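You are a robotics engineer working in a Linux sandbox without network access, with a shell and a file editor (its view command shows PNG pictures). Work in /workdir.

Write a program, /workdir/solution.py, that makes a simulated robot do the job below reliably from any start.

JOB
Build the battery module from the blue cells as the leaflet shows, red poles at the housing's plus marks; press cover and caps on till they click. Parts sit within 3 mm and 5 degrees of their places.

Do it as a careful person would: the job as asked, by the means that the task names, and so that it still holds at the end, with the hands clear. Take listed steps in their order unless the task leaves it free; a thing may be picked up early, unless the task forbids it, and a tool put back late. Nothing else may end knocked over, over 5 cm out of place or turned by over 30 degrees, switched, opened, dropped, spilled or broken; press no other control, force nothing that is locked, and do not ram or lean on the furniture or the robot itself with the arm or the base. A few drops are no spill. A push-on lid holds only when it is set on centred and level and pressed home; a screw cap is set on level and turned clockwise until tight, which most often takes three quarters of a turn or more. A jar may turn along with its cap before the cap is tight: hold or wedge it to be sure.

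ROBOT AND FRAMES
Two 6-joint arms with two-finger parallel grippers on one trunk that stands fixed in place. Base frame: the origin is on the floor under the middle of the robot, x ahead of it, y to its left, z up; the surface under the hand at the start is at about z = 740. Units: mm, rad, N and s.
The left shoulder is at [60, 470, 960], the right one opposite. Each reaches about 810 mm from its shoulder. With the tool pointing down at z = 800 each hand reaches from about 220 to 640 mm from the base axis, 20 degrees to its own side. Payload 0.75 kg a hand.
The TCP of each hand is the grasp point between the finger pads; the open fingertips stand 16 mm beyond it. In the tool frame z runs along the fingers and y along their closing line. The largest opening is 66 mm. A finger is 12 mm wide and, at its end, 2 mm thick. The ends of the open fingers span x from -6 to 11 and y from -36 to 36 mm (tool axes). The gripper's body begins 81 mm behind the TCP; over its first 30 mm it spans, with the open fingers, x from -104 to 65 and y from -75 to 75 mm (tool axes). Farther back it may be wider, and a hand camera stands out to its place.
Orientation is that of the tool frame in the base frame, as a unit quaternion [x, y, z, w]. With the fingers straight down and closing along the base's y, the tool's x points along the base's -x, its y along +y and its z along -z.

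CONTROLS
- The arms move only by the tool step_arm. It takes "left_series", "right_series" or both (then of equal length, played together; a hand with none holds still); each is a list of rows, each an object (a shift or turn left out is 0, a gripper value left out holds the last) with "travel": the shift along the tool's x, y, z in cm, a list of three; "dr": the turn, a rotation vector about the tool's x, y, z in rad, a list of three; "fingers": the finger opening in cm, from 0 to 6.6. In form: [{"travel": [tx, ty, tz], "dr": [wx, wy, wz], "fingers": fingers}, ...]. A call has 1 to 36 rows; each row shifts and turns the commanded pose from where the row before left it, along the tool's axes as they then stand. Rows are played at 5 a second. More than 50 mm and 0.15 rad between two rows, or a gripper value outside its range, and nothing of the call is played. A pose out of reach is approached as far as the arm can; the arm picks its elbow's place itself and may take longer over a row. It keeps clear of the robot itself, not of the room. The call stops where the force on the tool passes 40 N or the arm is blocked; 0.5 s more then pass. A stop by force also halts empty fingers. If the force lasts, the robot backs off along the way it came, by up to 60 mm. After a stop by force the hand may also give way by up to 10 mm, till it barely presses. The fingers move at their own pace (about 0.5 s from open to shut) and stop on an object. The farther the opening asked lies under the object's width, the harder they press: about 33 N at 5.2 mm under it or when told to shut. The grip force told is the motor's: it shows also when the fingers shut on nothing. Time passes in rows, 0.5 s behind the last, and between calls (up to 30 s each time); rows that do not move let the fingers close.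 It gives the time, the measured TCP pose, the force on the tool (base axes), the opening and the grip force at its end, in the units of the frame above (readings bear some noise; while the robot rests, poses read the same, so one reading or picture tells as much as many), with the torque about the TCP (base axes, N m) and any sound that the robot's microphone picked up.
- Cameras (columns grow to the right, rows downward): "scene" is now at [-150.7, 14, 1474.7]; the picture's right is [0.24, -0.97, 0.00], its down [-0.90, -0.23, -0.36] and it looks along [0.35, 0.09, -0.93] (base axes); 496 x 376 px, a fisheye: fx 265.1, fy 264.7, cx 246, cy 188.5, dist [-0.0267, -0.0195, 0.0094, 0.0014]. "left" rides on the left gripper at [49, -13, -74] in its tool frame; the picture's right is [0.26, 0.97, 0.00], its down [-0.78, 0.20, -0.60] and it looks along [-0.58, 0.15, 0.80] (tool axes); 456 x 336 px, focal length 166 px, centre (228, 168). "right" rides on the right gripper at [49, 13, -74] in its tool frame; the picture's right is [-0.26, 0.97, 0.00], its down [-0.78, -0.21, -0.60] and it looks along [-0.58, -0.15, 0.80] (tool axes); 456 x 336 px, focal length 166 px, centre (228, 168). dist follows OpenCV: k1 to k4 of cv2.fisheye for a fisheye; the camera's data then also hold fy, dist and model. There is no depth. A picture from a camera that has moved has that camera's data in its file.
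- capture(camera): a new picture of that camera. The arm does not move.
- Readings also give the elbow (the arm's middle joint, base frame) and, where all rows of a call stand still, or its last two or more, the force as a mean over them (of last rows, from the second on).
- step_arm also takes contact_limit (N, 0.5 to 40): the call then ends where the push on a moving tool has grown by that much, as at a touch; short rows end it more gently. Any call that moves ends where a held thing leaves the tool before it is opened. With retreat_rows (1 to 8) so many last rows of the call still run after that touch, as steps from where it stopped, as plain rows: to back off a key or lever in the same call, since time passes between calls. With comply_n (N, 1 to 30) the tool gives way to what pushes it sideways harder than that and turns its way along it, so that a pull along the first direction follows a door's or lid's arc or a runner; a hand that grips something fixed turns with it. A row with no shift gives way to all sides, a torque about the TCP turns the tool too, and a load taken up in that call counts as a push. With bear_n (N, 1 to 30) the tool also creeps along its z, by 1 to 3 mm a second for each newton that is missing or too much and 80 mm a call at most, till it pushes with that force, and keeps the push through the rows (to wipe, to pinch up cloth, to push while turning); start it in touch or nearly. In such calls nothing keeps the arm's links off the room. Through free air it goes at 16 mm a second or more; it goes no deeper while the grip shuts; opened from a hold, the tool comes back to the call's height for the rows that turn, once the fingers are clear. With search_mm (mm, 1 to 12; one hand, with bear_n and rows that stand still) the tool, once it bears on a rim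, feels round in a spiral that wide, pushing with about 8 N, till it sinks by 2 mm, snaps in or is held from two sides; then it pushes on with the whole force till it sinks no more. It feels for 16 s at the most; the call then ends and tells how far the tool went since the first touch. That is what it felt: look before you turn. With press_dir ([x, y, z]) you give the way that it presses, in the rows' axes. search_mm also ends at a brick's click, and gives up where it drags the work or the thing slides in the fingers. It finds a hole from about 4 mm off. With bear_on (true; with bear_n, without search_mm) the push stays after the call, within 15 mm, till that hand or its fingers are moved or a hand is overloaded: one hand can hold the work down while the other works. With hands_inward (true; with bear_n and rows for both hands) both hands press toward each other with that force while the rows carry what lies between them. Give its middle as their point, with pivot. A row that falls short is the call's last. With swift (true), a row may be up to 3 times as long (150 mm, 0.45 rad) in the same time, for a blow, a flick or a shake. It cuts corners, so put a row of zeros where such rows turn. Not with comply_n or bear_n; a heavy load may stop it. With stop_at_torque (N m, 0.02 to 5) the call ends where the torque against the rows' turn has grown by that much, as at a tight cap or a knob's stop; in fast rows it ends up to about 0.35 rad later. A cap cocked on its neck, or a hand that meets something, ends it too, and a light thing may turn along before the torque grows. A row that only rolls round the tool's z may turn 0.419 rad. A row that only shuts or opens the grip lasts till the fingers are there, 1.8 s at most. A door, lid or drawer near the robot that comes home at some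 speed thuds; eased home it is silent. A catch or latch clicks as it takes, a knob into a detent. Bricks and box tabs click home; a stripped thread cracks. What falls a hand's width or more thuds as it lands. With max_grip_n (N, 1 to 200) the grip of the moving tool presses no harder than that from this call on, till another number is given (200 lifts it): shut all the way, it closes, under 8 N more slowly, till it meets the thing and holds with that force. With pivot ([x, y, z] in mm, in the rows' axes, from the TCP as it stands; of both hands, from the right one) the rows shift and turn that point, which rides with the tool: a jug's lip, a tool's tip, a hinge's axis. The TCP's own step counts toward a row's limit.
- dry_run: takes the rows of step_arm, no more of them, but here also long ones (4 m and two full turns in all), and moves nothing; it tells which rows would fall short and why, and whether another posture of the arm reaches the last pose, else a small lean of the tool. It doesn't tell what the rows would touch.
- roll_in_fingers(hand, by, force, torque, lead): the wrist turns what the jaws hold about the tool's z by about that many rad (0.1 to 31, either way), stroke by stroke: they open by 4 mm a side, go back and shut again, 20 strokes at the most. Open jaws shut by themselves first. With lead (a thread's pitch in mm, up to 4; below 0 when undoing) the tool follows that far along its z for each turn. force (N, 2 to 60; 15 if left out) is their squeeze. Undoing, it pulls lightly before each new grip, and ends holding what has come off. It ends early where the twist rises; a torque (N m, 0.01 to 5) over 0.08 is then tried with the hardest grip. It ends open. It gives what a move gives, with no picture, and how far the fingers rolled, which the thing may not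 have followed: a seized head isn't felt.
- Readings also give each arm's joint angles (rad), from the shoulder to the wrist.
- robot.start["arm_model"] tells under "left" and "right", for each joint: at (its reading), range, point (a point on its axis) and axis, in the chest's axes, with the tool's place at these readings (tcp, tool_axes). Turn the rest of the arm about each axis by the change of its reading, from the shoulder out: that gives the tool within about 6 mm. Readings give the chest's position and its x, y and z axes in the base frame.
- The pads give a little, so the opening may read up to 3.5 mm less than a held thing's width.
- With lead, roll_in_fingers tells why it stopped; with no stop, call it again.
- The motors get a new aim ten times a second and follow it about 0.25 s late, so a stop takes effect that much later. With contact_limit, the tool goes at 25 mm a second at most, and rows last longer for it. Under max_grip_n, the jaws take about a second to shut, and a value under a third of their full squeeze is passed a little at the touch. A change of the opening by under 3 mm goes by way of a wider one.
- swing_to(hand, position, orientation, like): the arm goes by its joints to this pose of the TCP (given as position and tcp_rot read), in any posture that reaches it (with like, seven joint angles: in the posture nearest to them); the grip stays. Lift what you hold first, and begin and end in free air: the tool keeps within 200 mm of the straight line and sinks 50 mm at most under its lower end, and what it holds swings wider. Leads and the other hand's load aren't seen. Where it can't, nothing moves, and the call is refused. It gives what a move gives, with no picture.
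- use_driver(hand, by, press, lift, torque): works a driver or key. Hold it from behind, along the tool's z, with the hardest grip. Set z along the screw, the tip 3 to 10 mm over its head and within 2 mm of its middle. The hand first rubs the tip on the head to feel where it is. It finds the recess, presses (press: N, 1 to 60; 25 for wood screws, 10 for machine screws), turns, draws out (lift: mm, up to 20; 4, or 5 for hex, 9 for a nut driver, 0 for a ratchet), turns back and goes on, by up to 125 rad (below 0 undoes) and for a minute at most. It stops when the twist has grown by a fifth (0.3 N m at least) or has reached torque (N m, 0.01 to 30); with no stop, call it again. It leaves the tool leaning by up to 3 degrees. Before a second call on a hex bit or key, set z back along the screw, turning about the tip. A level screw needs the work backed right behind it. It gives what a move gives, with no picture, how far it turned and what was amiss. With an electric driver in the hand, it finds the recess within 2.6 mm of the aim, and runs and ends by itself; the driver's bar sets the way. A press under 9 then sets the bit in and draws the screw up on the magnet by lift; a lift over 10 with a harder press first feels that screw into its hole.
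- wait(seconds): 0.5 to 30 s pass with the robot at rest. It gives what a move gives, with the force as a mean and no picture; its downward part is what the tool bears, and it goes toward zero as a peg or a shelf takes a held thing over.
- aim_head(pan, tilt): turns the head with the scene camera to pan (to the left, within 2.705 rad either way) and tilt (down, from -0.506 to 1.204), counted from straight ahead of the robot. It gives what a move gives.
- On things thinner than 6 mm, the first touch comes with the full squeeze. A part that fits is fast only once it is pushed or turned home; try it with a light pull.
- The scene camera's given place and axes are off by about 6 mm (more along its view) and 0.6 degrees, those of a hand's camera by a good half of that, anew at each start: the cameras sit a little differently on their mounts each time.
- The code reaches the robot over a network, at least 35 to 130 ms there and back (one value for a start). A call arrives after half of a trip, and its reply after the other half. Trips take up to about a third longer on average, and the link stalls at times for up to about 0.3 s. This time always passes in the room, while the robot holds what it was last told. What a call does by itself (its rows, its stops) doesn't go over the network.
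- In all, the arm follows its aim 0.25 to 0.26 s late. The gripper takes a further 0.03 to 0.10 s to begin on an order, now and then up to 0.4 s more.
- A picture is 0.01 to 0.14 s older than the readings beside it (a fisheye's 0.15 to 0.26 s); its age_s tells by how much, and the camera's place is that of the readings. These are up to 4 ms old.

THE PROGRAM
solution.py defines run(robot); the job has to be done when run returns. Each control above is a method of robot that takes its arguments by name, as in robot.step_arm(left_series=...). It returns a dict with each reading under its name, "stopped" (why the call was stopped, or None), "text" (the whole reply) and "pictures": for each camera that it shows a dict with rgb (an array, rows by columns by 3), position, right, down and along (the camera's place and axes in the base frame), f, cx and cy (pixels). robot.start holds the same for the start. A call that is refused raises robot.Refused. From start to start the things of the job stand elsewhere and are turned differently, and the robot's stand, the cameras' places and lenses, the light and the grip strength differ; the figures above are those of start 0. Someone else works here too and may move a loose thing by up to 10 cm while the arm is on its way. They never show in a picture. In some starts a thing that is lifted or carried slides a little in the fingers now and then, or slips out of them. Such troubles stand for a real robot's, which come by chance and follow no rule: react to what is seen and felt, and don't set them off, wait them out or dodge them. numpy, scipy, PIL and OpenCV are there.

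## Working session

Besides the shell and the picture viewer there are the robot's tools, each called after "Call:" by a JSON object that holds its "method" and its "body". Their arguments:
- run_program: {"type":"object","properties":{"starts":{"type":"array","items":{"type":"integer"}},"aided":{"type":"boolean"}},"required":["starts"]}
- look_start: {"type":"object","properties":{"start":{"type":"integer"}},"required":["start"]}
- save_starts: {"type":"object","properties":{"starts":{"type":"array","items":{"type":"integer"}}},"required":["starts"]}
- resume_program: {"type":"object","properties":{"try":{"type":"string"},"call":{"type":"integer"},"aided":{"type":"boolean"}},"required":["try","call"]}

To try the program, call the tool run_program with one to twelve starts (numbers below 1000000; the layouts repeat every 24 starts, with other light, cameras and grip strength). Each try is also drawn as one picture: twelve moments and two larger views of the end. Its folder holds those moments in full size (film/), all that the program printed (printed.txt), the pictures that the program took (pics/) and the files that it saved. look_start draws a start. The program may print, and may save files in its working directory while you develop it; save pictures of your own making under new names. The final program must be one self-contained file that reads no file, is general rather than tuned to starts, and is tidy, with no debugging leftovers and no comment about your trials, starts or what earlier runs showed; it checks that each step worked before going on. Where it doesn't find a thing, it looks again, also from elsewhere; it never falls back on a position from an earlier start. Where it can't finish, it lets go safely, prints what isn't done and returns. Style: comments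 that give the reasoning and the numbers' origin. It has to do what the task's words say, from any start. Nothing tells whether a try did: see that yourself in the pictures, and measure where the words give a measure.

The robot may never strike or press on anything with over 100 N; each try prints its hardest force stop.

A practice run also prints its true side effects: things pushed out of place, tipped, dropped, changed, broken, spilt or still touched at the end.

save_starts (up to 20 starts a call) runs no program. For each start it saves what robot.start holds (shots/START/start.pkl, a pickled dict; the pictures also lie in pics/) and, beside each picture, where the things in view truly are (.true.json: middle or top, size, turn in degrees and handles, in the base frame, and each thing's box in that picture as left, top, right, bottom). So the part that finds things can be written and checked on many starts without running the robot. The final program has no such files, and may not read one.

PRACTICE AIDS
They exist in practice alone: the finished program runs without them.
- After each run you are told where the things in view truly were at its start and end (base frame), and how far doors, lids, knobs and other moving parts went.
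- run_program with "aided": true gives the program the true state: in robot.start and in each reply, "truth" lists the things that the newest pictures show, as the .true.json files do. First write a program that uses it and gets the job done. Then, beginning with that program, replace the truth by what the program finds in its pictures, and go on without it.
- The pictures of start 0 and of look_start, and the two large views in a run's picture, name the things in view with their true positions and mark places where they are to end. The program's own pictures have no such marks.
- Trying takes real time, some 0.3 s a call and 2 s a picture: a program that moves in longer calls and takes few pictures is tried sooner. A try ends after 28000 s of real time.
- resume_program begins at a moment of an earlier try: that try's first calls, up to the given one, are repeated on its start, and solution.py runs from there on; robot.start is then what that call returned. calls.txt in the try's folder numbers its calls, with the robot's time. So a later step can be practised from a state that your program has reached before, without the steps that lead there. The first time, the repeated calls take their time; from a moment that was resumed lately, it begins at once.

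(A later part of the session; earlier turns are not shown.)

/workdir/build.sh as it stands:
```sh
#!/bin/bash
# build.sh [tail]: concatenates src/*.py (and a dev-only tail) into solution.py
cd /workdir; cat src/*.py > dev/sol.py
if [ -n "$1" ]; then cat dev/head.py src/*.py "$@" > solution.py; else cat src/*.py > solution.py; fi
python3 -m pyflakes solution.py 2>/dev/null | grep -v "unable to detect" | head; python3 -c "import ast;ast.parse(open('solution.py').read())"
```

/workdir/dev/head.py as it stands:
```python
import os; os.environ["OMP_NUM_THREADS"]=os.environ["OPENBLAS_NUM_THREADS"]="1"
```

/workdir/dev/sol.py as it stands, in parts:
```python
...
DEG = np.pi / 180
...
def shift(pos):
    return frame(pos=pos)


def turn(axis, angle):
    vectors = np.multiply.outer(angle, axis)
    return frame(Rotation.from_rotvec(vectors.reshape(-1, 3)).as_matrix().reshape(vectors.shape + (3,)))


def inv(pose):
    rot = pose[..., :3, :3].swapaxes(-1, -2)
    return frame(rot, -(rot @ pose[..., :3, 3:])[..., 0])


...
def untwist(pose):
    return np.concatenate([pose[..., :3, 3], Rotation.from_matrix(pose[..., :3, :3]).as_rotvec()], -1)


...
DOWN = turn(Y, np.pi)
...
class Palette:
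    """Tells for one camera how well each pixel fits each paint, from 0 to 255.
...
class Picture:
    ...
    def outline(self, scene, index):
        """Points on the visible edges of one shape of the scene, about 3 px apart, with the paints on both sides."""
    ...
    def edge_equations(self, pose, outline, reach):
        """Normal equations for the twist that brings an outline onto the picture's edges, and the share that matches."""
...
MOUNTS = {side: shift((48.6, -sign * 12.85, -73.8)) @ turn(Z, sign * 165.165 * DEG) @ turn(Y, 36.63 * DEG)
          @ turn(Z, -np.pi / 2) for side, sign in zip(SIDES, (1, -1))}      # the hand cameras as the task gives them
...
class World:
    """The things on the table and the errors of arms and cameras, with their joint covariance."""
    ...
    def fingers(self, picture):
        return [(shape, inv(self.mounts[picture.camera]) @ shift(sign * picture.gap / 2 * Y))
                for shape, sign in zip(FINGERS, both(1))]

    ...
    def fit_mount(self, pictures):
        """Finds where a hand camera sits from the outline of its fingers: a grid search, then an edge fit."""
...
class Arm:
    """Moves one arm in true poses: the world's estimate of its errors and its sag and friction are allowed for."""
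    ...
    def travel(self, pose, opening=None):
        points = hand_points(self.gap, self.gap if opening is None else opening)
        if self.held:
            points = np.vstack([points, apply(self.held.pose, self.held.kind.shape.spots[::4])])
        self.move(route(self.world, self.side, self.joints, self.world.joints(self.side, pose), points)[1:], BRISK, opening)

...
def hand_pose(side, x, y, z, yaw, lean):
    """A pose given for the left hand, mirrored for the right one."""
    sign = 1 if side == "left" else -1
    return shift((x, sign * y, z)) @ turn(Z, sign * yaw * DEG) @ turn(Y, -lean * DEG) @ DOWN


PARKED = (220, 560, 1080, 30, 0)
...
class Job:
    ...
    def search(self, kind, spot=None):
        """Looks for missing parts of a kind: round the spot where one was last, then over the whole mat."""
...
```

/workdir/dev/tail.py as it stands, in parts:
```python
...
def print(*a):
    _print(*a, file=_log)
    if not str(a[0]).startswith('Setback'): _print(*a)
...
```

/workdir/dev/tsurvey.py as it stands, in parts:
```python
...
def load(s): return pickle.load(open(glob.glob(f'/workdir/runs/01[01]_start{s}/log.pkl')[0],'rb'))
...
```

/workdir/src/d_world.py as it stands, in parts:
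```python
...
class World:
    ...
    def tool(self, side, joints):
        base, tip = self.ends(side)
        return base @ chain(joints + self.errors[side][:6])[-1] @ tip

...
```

```bash
cd /workdir/dev; cat ../src/*.py > sol.py; cat > tmount.py <<'E'
import sys,json,glob,pickle
import sol,sol_old,cv2,numpy as np
np.set_printoptions(precision=1,suppress=True,linewidth=190)
def tour(run,side):
    try:
        L=pickle.load(open(run+'/log.pkl','rb'));return [(l['pic'],l['r']) for l in L if l['cam']==side]
    except FileNotFoundError: pass
    out=[]
    for f in sorted(glob.glob(f'{run}/pics/*_{side}.png'))[1:10]:
        out.append((dict(rgb=cv2.imread(f)[...,::-1].copy(),f=165.6,cx=228,cy=168,right=[1,0,0],down=[0,1,0],along=[0,0,1],position=[0,0,0]),{side+'_joint angles':np.zeros(7),side+'_finger_gap':66.0}))
    return out
for run in sorted(glob.glob('/workdir/runs/01[014]_*')):
    o=[]
    for side in sol.SIDES:
        T=tour(run,side);r=[]
        for m,n in ((sol_old,5),(sol,9)):
            pal=m.Palette();ps=[m.Picture(side,d,pal,rp) for d,rp in T][:n];w=m.World();w.fit_mount(ps);r.append(w.mounts[side][:3,3]-m.MOUNTS[side][:3,3])
        ag=[]
        for p in ps:
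            sc=w.fingers(p);a=[]
            for i in range(2):
                pts,ac,pa=p.outline(sc,i);t=(pa[0]!=pa[1])&(pts[:,2]>-15);a.append(p.edge_equations(sc[i][1],(pts[t],ac[t],pa[:,t]),2)[2])
            ag.append(a)
        o.append(f"{r[1]} d{r[0]-r[1]} ag{np.mean(ag,0)*10}".ljust(58))
    print(run[-3:],*o,flush=True)
E
OMP_NUM_THREADS=1 python3 tmount.py
```

```text
t48 [-1.3  0.9 -5. ] d[-2.5  2.7  8.7] ag[9.7 9.7]             [ 1.  -4.2 -4.6] d[ 0. -0.  0.] ag[9.4 8.8]               
t49 [-2.1  0.5 -0.7] d[ 0. -0. -0.] ag[9.5 9.8]                [ 1.5  0.3 -6.1] d[-2.5 -2.5  8.1] ag[9.5 9.2]            
t50 [-1.2  0.   4.2] d[-2.5  2.6  7.5] ag[8.6 9.4]             [-1.1  0.9  4.2] d[ 0.   0.  -0.1] ag[9.6 9.6]            
t51 [-1.5  1.3  0.5] d[ 0. -0.  0.] ag[9.6 9.5]                [-2.3 -1.7  2.3] d[-0.   0.  -0.1] ag[9.2 8.6]            
t52 [-1.8  1.1  2.1] d[-0. -0.  0.] ag[8.7 9.6]                [-4.1 -3.7  1.1] d[0. 0. 0.] ag[8.9 9.6]                  
t53 [-3.  -1.2  0.3] d[ 0. -0. -0.] ag[9.8 9.8]                [ 2.3 -0.3  3. ] d[-2.5 -2.4  7.7] ag[9.5 9.6]            
t54 [ 2.5 -0.9 -2.5] d[ 0. -0. -0.] ag[9.6 9.8]                [ 0.7 -0.3  0.7] d[ 0. -0.  0.] ag[9.4 8.5]               
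t55 [-0.8 -0.3 -1.1] d[-0.  0. -0.] ag[9.8 9.7]                [-6.2 -2.1  9.2] d[ 0. -0.  0.] ag[9.1 8.5]               
t56 [ 2.1 -1.2 -2.6] d[-2.2  2.3  7.2] ag[9.6 9.6]             [-0.9 -2.6 -5.8] d[-0.   0.  -0.2] ag[9.2 9.4]            
t57 [0.9 0.1 1.3] d[ 0. -0. -0.] ag[8.9 9.8]                   [ 0.   1.5 -4.5] d[-2.4 -2.5  7.3] ag[9.6 8.9]            
t58 [ 6.2 -1.1 -2.2] d[-2.2  2.   6.3] ag[9.7 9.9]             [ 7.3 -1.3 -3.3] d[-2.7 -2.3  8.1] ag[9.5 9.6]            
t59 [-1.3  3.2  2.9] d[-2.7  2.6  8.9] ag[8.7 9.4]             [ 4.1  3.1 -2.4] d[-2.2 -2.2  6.4] ag[9.7 8.5]            
t60 [0.2 5.3 1.6] d[-2.8  2.5  9.3] ag[9.2 9.3]                [ 1.1 -0.2 -0.5] d[-2.5 -2.4  7.3] ag[9.3 8.3]            
t61 [-2.5  0.7 -2. ] d[ 0.  -0.  -0.1] ag[9.6 9.6]             [0.8 3.  0.5] d[-1.8 -2.   5.6] ag[9.5 9.5]               
t62 [-2.1 -0.2  1.8] d[ 0. -0. -0.] ag[9.6 9.8]                [-3.3 -3.  -0.8] d[-0.  0.  0.] ag[8.9 7.4]               
t63 [ 5.3  2.6 -2.9] d[-2.8  2.2  7.9] ag[7.5 9.5]             [-4.4  1.2  3. ] d[0. 0. 0.] ag[9.7 9.7]                  
t64 [-2.   1.3  0.6] d[-2.5  2.7  8.5] ag[8.9 9.3]             [-4.5 -1.5  0.6] d[ 0. -0. -0.] ag[9.7 9.8]               
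t65 [-2.4  2.8  2.6] d[ 0. -0. -0.] ag[9.8 9.8]                [ 2.9 -0.9 -2.1] d[ 0.  0. -0.] ag[9.7 9.4]               
t66 [-1.6 -1.1 -0.6] d[ 0. -0. -0.] ag[9.4 9.5]                [ 4.   1.2 -7.1] d[-2.5 -2.4  7.4] ag[9.8 9.4]            
t67 [-2.2  2.   5.1] d[ 0.  -0.  -0.1] ag[9.2 9.6]             [ 4.7  3.6 -5.1] d[-2.3 -2.2  6.4] ag[9.5 9.2]            
t68 [ 2.6 -3.6 -2.8] d[-2.3  2.3  6.8] ag[9.2 9.2]             [ 1.5  1.9 -2.2] d[ 0. -0. -0.] ag[9.6 8.8]               
t69 [ 5.7  4.  -0. ] d[ 0.  -0.  -0.1] ag[9.5 9.7]             [ 3.6 -0.9 -7.2] d[-0.  -0.  -0.1] ag[9.6 9.3]            
t70 [-4.2 -1.9 -0. ] d[ 0.  -0.  -0.1] ag[9.3 9.5]             [-2.9 -1.1  7.4] d[0. 0. 0.] ag[9.6 9.6]                  
t71 [ 0.4 -2.8 -2.4] d[-2.2  2.6  7.8] ag[8.9 9.7]             [-0.2  0.3  0.3] d[0. 0. 0.] ag[9.6 9.4]                  
100 [-2.5  0.   4.9] d[-0. -0.  0.] ag[9.  9.5]                [ 0.7  0.5 -5.5] d[-0.  0. -0.] ag[9.7 9.6]               
101 [-1.1 -1.6 -1.5] d[-0. -0. -0.] ag[9.7 9.7]                [-8.6 -1.3  6.8] d[ 0.  0. -0.] ag[9.5 9.3]               
102 [-2.3  0.5  0.9] d[-2.4  2.6  8.3] ag[8.7 9.6]             [-2.1 -2.9 11. ] d[ 0. -0. -0.] ag[9.5 9.5]               
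103 [ 2.7 -1.3 -5.5] d[-2.4  2.5  8.3] ag[9.9 9.7]             [-3.8  1.5  3.5] d[-0.  0.  0.] ag[9. 8.]                 
t96 [-0.8 -1.5  3.1] d[ 0. -0.  0.] ag[8.7 9.6]                [-1.1  0.1  0.6] d[-0.  -0.  -0.1] ag[9.5 9.5]            
t97 [-1.9  0.8  2.9] d[-1.7  1.9  5.9] ag[9.2 9.7]             [ 2.9  4.9 -3.3] d[0. 0. 0.] ag[9.8 8.7]                  
t98 [ 1.4 -1.5 -1. ] d[ 0.  -0.  -0.1] ag[9.5 9.7]             [ 1.  -2.4 -1.4] d[ 0.  0. -0.] ag[9.6 9.8]               
t99 [ 3.1  0.2 -5.2] d[ 0.  -0.  -0.1] ag[9.5 9.9]             [ 4.9  0.2 -5.1] d[-0.  -0.   0.1] ag[9.6 8.8]            
```

```bash
cd /workdir
cat > /tmp/probe.py <<'E'

import pickle,re
def run(robot):
    w=World();arm=Arm(robot,w,'left');other=Arm(robot,w,'right')
    other.travel(hand_pose('right',*PARKED));arm.travel(hand_pose('left',400,200,950,0,0))
    cur=w.tool('left',arm.aim);out=[];n=0
    for z in (757,860):
      for y in (-100,0,100,200,300,400,500):
        for yaw,lean in ((0,0),(90,0),(-90,0),(150,0),(-150,0),(0,30)):
            poses=[shift((x,y,z))@turn(Z,np.arctan2(y-470,300)*0.5+yaw*DEG)@turn(Y,-lean*DEG)@DOWN for x in np.arange(400,120,-10)]
            T=np.array([cur]+poses);rows=[{"travel":(s[:3]/10).tolist(),"dr":s[3:].tolist()} for s in untwist(inv(T[:-1])@T[1:])]
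            try: r=robot.dry_run(left_series=rows)
            except robot.Refused as e: print('ref',e);continue
            if n<2: print({k:v for k,v in r.items() if k!='pictures'});n+=1
            out.append((z,y,yaw,lean,np.array(poses),r['text']))
    pickle.dump(out,open('probe.pkl','wb'))
E
./build.sh /tmp/probe.py
```

```text
(no output)
```

Call:
{"method": "run_program", "body": {"starts": [4], "aided": true}}

```text
start 4: the program ran to its end; ended at 11 s after 86 calls; force stops 0; side effects: none; picture: runs/015_start4/film.png
truly, at the start (base frame, mm): blue cell middle [345.0, 220.0, 797.0], turned -90.0 degrees; blue cell middle [360.0, 270.0, 797.0], turned -99.0 degrees; blue cell middle [407.0, 456.0, 791.0], turned 139.0 degrees; blue cell middle [485.0, 220.0, 797.0], turned -90.0 degrees; blue cell middle [586.0, 285.0, 791.0], turned 51.0 degrees; blue cell middle [581.0, 416.0, 791.0], turned -33.0 degrees; busbar carrier middle [411.0, -397.0, 756.0], turned 178.0 degrees; copper strap middle [252.0, -353.0, 745.0], turned 70.0 degrees; copper strap middle [303.0, -153.0, 745.0], turned 42.0 degrees; copper strap middle [308.0, -248.0, 745.0], turned 111.0 degrees; copper strap middle [332.0, -79.0, 745.0], turned -141.0 degrees; copper strap middle [264.0, -54.0, 745.0], turned -78.0 degrees; silver strap middle [318.0, 123.0, 745.0], turned 149.0 degrees; silver strap middle [324.0, 17.0, 745.0], turned -16.0 degrees; busbar cover middle [395.0, -254.0, 748.0], turned 88.0 degrees; red pole cap middle [557.0, -112.0, 750.0], turned 30.0 degrees
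truly, at the end (base frame, mm): blue cell middle [345.0, 220.0, 797.0], turned -90.0 degrees; blue cell middle [360.0, 270.0, 797.0], turned -99.0 degrees; blue cell middle [407.0, 456.0, 791.0], turned 139.0 degrees; blue cell middle [485.0, 220.0, 797.0], turned -90.0 degrees; blue cell middle [586.0, 285.0, 791.0], turned 51.0 degrees; blue cell middle [581.0, 416.0, 791.0], turned -33.0 degrees; busbar carrier middle [411.0, -397.0, 756.0], turned 178.0 degrees; copper strap middle [303.0, -153.0, 745.0], turned 42.0 degrees; copper strap middle [332.0, -79.0, 745.0], turned -141.0 degrees; copper strap middle [264.0, -54.0, 745.0], turned -78.0 degrees; silver strap middle [318.0, 123.0, 745.0], turned 149.0 degrees; silver strap middle [324.0, 17.0, 745.0], turned -16.0 degrees; busbar cover middle [395.0, -254.0, 748.0], turned 88.0 degrees; black pole cap middle [326.0, 80.0, 750.0], turned 76.0 degrees; module housing middle [435.0, 0.0, 793.0], turned -90.0 degrees; module leaflet middle [732.0, -48.0, 873.0], turned -100.0 degrees
4, 5, 6, 7, 8, 9, 10, 11, 12, 13, 14, 15, 17, 18, 19, 20, 21, 22, 23, 24, 25, 26, 27, 28 (row 1: joint 2 at its end (1 is at the shoulder); short by 87.0 mm and 0.244 rad; no clear posture reaches the last pose from here)', 'truth': [{'name': 'blue cell', 'centre': [345.0, 220.0, 797.0], 'size': [26.0, 58.0, 101.0], 'yaw': -90.0, 'tilt': 0, 'foot_top_z': [746.0, 847.0]}, {'name': 'blue cell', 'centre': [360.0, 270.0, 797.0], 'size': [26.0, 58.0, 101.0], 'yaw': -99.0, 'tilt': 0, 'foot_top_z': [746.0, 847.0]}, {'name': 'blue cell', 'centre': [407.0, 456.0, 791.0], 'size': [26.0, 58.0, 101.0], 'yaw': 139.0, 'tilt': 0, 'foot_top_z': [740.0, 841.0]}, {'name': 'blue cell', 'centre': [485.0, 220.0, 797.0], 'size': [26.0, 58.0, 101.0], 'yaw':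 -90.0, 'tilt': 0, 'foot_top_z': [746.0, 847.0]}, {'name': 'blue cell', 'centre': [586.0, 285.0, 791.0], 'size': [26.0, 58.0, 101.0], 'yaw': 51.0, 'tilt': 0, 'foot_top_z': [740.0, 841.0]}, {'name': 'blue cell', 'centre': [581.0, 416.0, 791.0], 'size': [26.0, 58.0, 101.0], 'yaw': -33.0, 'tilt': 0, 'foot_top_z': [740.0, 841.0]}, {'name': 'busbar carrier', 'centre': [411.0, -397.0, 756.0], 'size': [237.0, 58.0, 18.0], 'yaw': 178.0, 'tilt': 3, 'foot_top_z': [740.0, 773.0]}, {'name': 'copper strap', 'centre': [252.0, -353.0, 745.0], 'size': [45.0, 13.0, 11.0], 'yaw': 70.0, 'tilt': 0, 'foot_top_z': [740.0, 751.0]}, {'name': 'copper strap', 'centre': [303.0, -153.0, 745.0], 'size': [45.0, 13.0, 11.0], 'yaw': 42.0, 'tilt': 0, 'foot_top_z': [740.0, 751.0]}, {'name': 'copper strap', 'centre': [308.0, -248.0, 745.0], 'size': [45.0, 13.0, 11.0], 'yaw': 111.0, 'tilt': 0, 'foot_top_z': [740.0, 751.0]}, {'name': 'copper strap', 'centre': [332.0, -79.0, 745.0], 'size': [45.0, 13.0, 11.0], 'yaw': -141.0, 'tilt': 0, 'foot_top_z': [740.0, 751.0]}, {'name': 'copper strap', 'centre': [264.0, -54.0, 745.0], 'size': [45.0, 13.0, 11.0], 'yaw': -78.0, 'tilt': 0, 'foot_top_z': [740.0, 751.0]}, {'name': 'silver strap', 'centre': [318.0, 123.0, 745.0], 'size': [45.0, 13.0, 11.0], 'yaw': 149.0, 'tilt': 0, 'foot_top_z': [740.0, 751.0]}, {'name': 'silver strap', 'centre': [324.0, 17.0, 745.0], 'size': [45.0, 13.0, 11.0], 'yaw': -16.0, 'tilt': 0, 'foot_top_z': [740.0, 751.0]}, {'name': 'busbar cover', 'centre': [395.0, -254.0, 748.0], 'size': [166.0, 58.0, 16.0], 'yaw': 88.0, 'tilt': 0, 'foot_top_z': [740.0, 756.0]}, {'name': 'red pole cap', 'centre': [557.0, -112.0, 750.0], 'size': [16.0, 16.0, 20.0], 'yaw': 30.0, 'tilt': 0, 'foot_top_z': [740.0, 760.0]}]}
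```

```bash
cd /workdir; python3 - <<'E'
import pickle,re
L=pickle.load(open('runs/015_start4/probe.pkl','rb'))
print(L[12][5][:700]);print(L[13][5][:700])
for z,y,yaw,lean,P,t in L:
    m=re.search(r'rows? ([\d, ]+) \(row (\d+): ([^;]*);',t)
    print(z,y,yaw,lean,(400-10*(int(m[2])-1),len(m[1].split(',')),m[3][:28]) if m else 'ok',end=' | ' if lean==0 else '\n')
E
```

```text
left hand would fall short: row 18, 19, 20, 21, 22, 23, 24, 25, 26, 27, 28 (row 18: the arm would meet the robot's body; short by 9.0 mm and 0.0 rad; no clear posture reaches the last pose from here)
left hand would fall short: row 16, 17, 18, 19, 20, 21, 22, 23, 24, 25, 26, 27, 28 (row 16: the arm would meet the robot's body; short by 4.0 mm and 0.0 rad; no clear posture reaches the last pose from here)
757 -100 0 0 (400, 26, 'joint 2 at its end (1 is at ') | 757 -100 90 0 (400, 27, 'joint 2 at its end (1 is at ') | 757 -100 -90 0 (400, 28, 'joint 2 at its end (1 is at ') | 757 -100 150 0 (400, 28, 'joint 2 at its end (1 is at ') | 757 -100 -150 0 (400, 28, 'joint 6 at its end (1 is at ') | 757 -100 0 30 (260, 14, 'the arm would meet the robot')
757 0 0 0 (230, 11, 'the arm would meet the robot') | 757 0 90 0 (240, 12, 'the arm would meet the robot') | 757 0 -90 0 (250, 13, 'the arm would meet the robot') | 757 0 150 0 (380, 26, 'joint 6 at its end (1 is at ') | 757 0 -150 0 (200, 8, 'the arm would meet the robot') | 757 0 0 30 (270, 15, 'the arm would meet the robot')
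757 100 0 0 (230, 11, 'the arm would meet the robot') | 757 100 90 0 (250, 13, 'the arm would meet the robot') | 757 100 -90 0 (250, 13, 'the arm would meet the robot') | 757 100 150 0 (330, 21, 'joint 6 at its end (1 is at ') | 757 100 -150 0 (200, 8, 'the arm would meet the robot') | 757 100 0 30 (270, 15, 'the arm would meet the robot')
757 200 0 0 (230, 11, 'the arm would meet the robot') | 757 200 90 0 (250, 13, 'the arm would meet the robot') | 757 200 -90 0 (250, 13, 'the arm would meet the robot') | 757 200 150 0 (290, 17, 'joint 6 at its end (1 is at ') | 757 200 -150 0 (210, 9, 'the arm would meet the robot') | 757 200 0 30 (270, 15, 'the arm would meet the robot')
757 300 0 0 (230, 11, 'the arm would meet the robot') | 757 300 90 0 (250, 13, 'the arm would meet the robot') | 757 300 -90 0 (250, 13, 'the arm would meet the robot') | 757 300 150 0 (240, 12, 'the arm would meet the robot') | 757 300 -150 0 (210, 9, 'the arm would meet the robot') | 757 300 0 30 (270, 15, 'the arm would meet the robot')
757 400 0 0 (230, 11, 'the arm would meet the robot') | 757 400 90 0 (250, 13, 'the arm would meet the robot') | 757 400 -90 0 (250, 13, 'the arm would meet the robot') | 757 400 150 0 (260, 14, 'the arm would meet the robot') | 757 400 -150 0 (230, 11, 'the arm would meet the robot') | 757 400 0 30 (400, 21, "the arm can't take that pose")
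757 500 0 0 (230, 11, 'the arm would meet the robot') | 757 500 90 0 (250, 13, 'the arm would meet the robot') | 757 500 -90 0 (250, 13, 'the arm would meet the robot') | 757 500 150 0 (260, 14, 'the arm would meet the robot') | 757 500 -150 0 (270, 15, 'the arm would meet the robot') | 757 500 0 30 (400, 28, "the arm can't take that pose")
860 -100 0 0 (400, 16, 'joint 2 at its end (1 is at ') | 860 -100 90 0 (400, 15, 'the arm is stretched') | 860 -100 -90 0 (400, 16, 'joint 2 at its end (1 is at ') | 860 -100 150 0 (400, 28, 'joint 2 at its end (1 is at ') | 860 -100 -150 0 (400, 28, 'joint 6 at its end (1 is at ') | 860 -100 0 30 ok
860 0 0 0 ok | 860 0 90 0 ok | 860 0 -90 0 ok | 860 0 150 0 (380, 26, 'joint 6 at its end (1 is at ') | 860 0 -150 0 ok | 860 0 0 30 ok
860 100 0 0 ok | 860 100 90 0 ok | 860 100 -90 0 ok | 860 100 150 0 (340, 22, 'joint 6 at its end (1 is at ') | 860 100 -150 0 ok | 860 100 0 30 ok
860 200 0 0 ok | 860 200 90 0 ok | 860 200 -90 0 ok | 860 200 150 0 (300, 18, 'joint 6 at its end (1 is at ') | 860 200 -150 0 ok | 860 200 0 30 ok
860 300 0 0 ok | 860 300 90 0 ok | 860 300 -90 0 ok | 860 300 150 0 (240, 12, 'joint 6 at its end (1 is at ') | 860 300 -150 0 ok | 860 300 0 30 ok
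860 400 0 0 (170, 5, 'the arm would meet the robot') | 860 400 90 0 (200, 8, 'the arm would meet the robot') | 860 400 -90 0 (200, 8, 'the arm would meet the robot') | 860 400 150 0 (180, 6, 'the arm would meet the robot') | 860 400 -150 0 (190, 7, 'the arm would meet the robot') | 860 400 0 30 (230, 11, 'the arm would meet the robot')
860 500 0 0 (180, 6, 'the arm would meet the robot') | 860 500 90 0 (210, 9, 'the arm would meet the robot') | 860 500 -90 0 (210, 9, 'the arm would meet the robot') | 860 500 150 0 (200, 8, 'the arm would meet the robot') | 860 500 -150 0 (190, 7, 'the arm would meet the robot') | 860 500 0 30 (250, 13, 'the arm would meet the robot')
```

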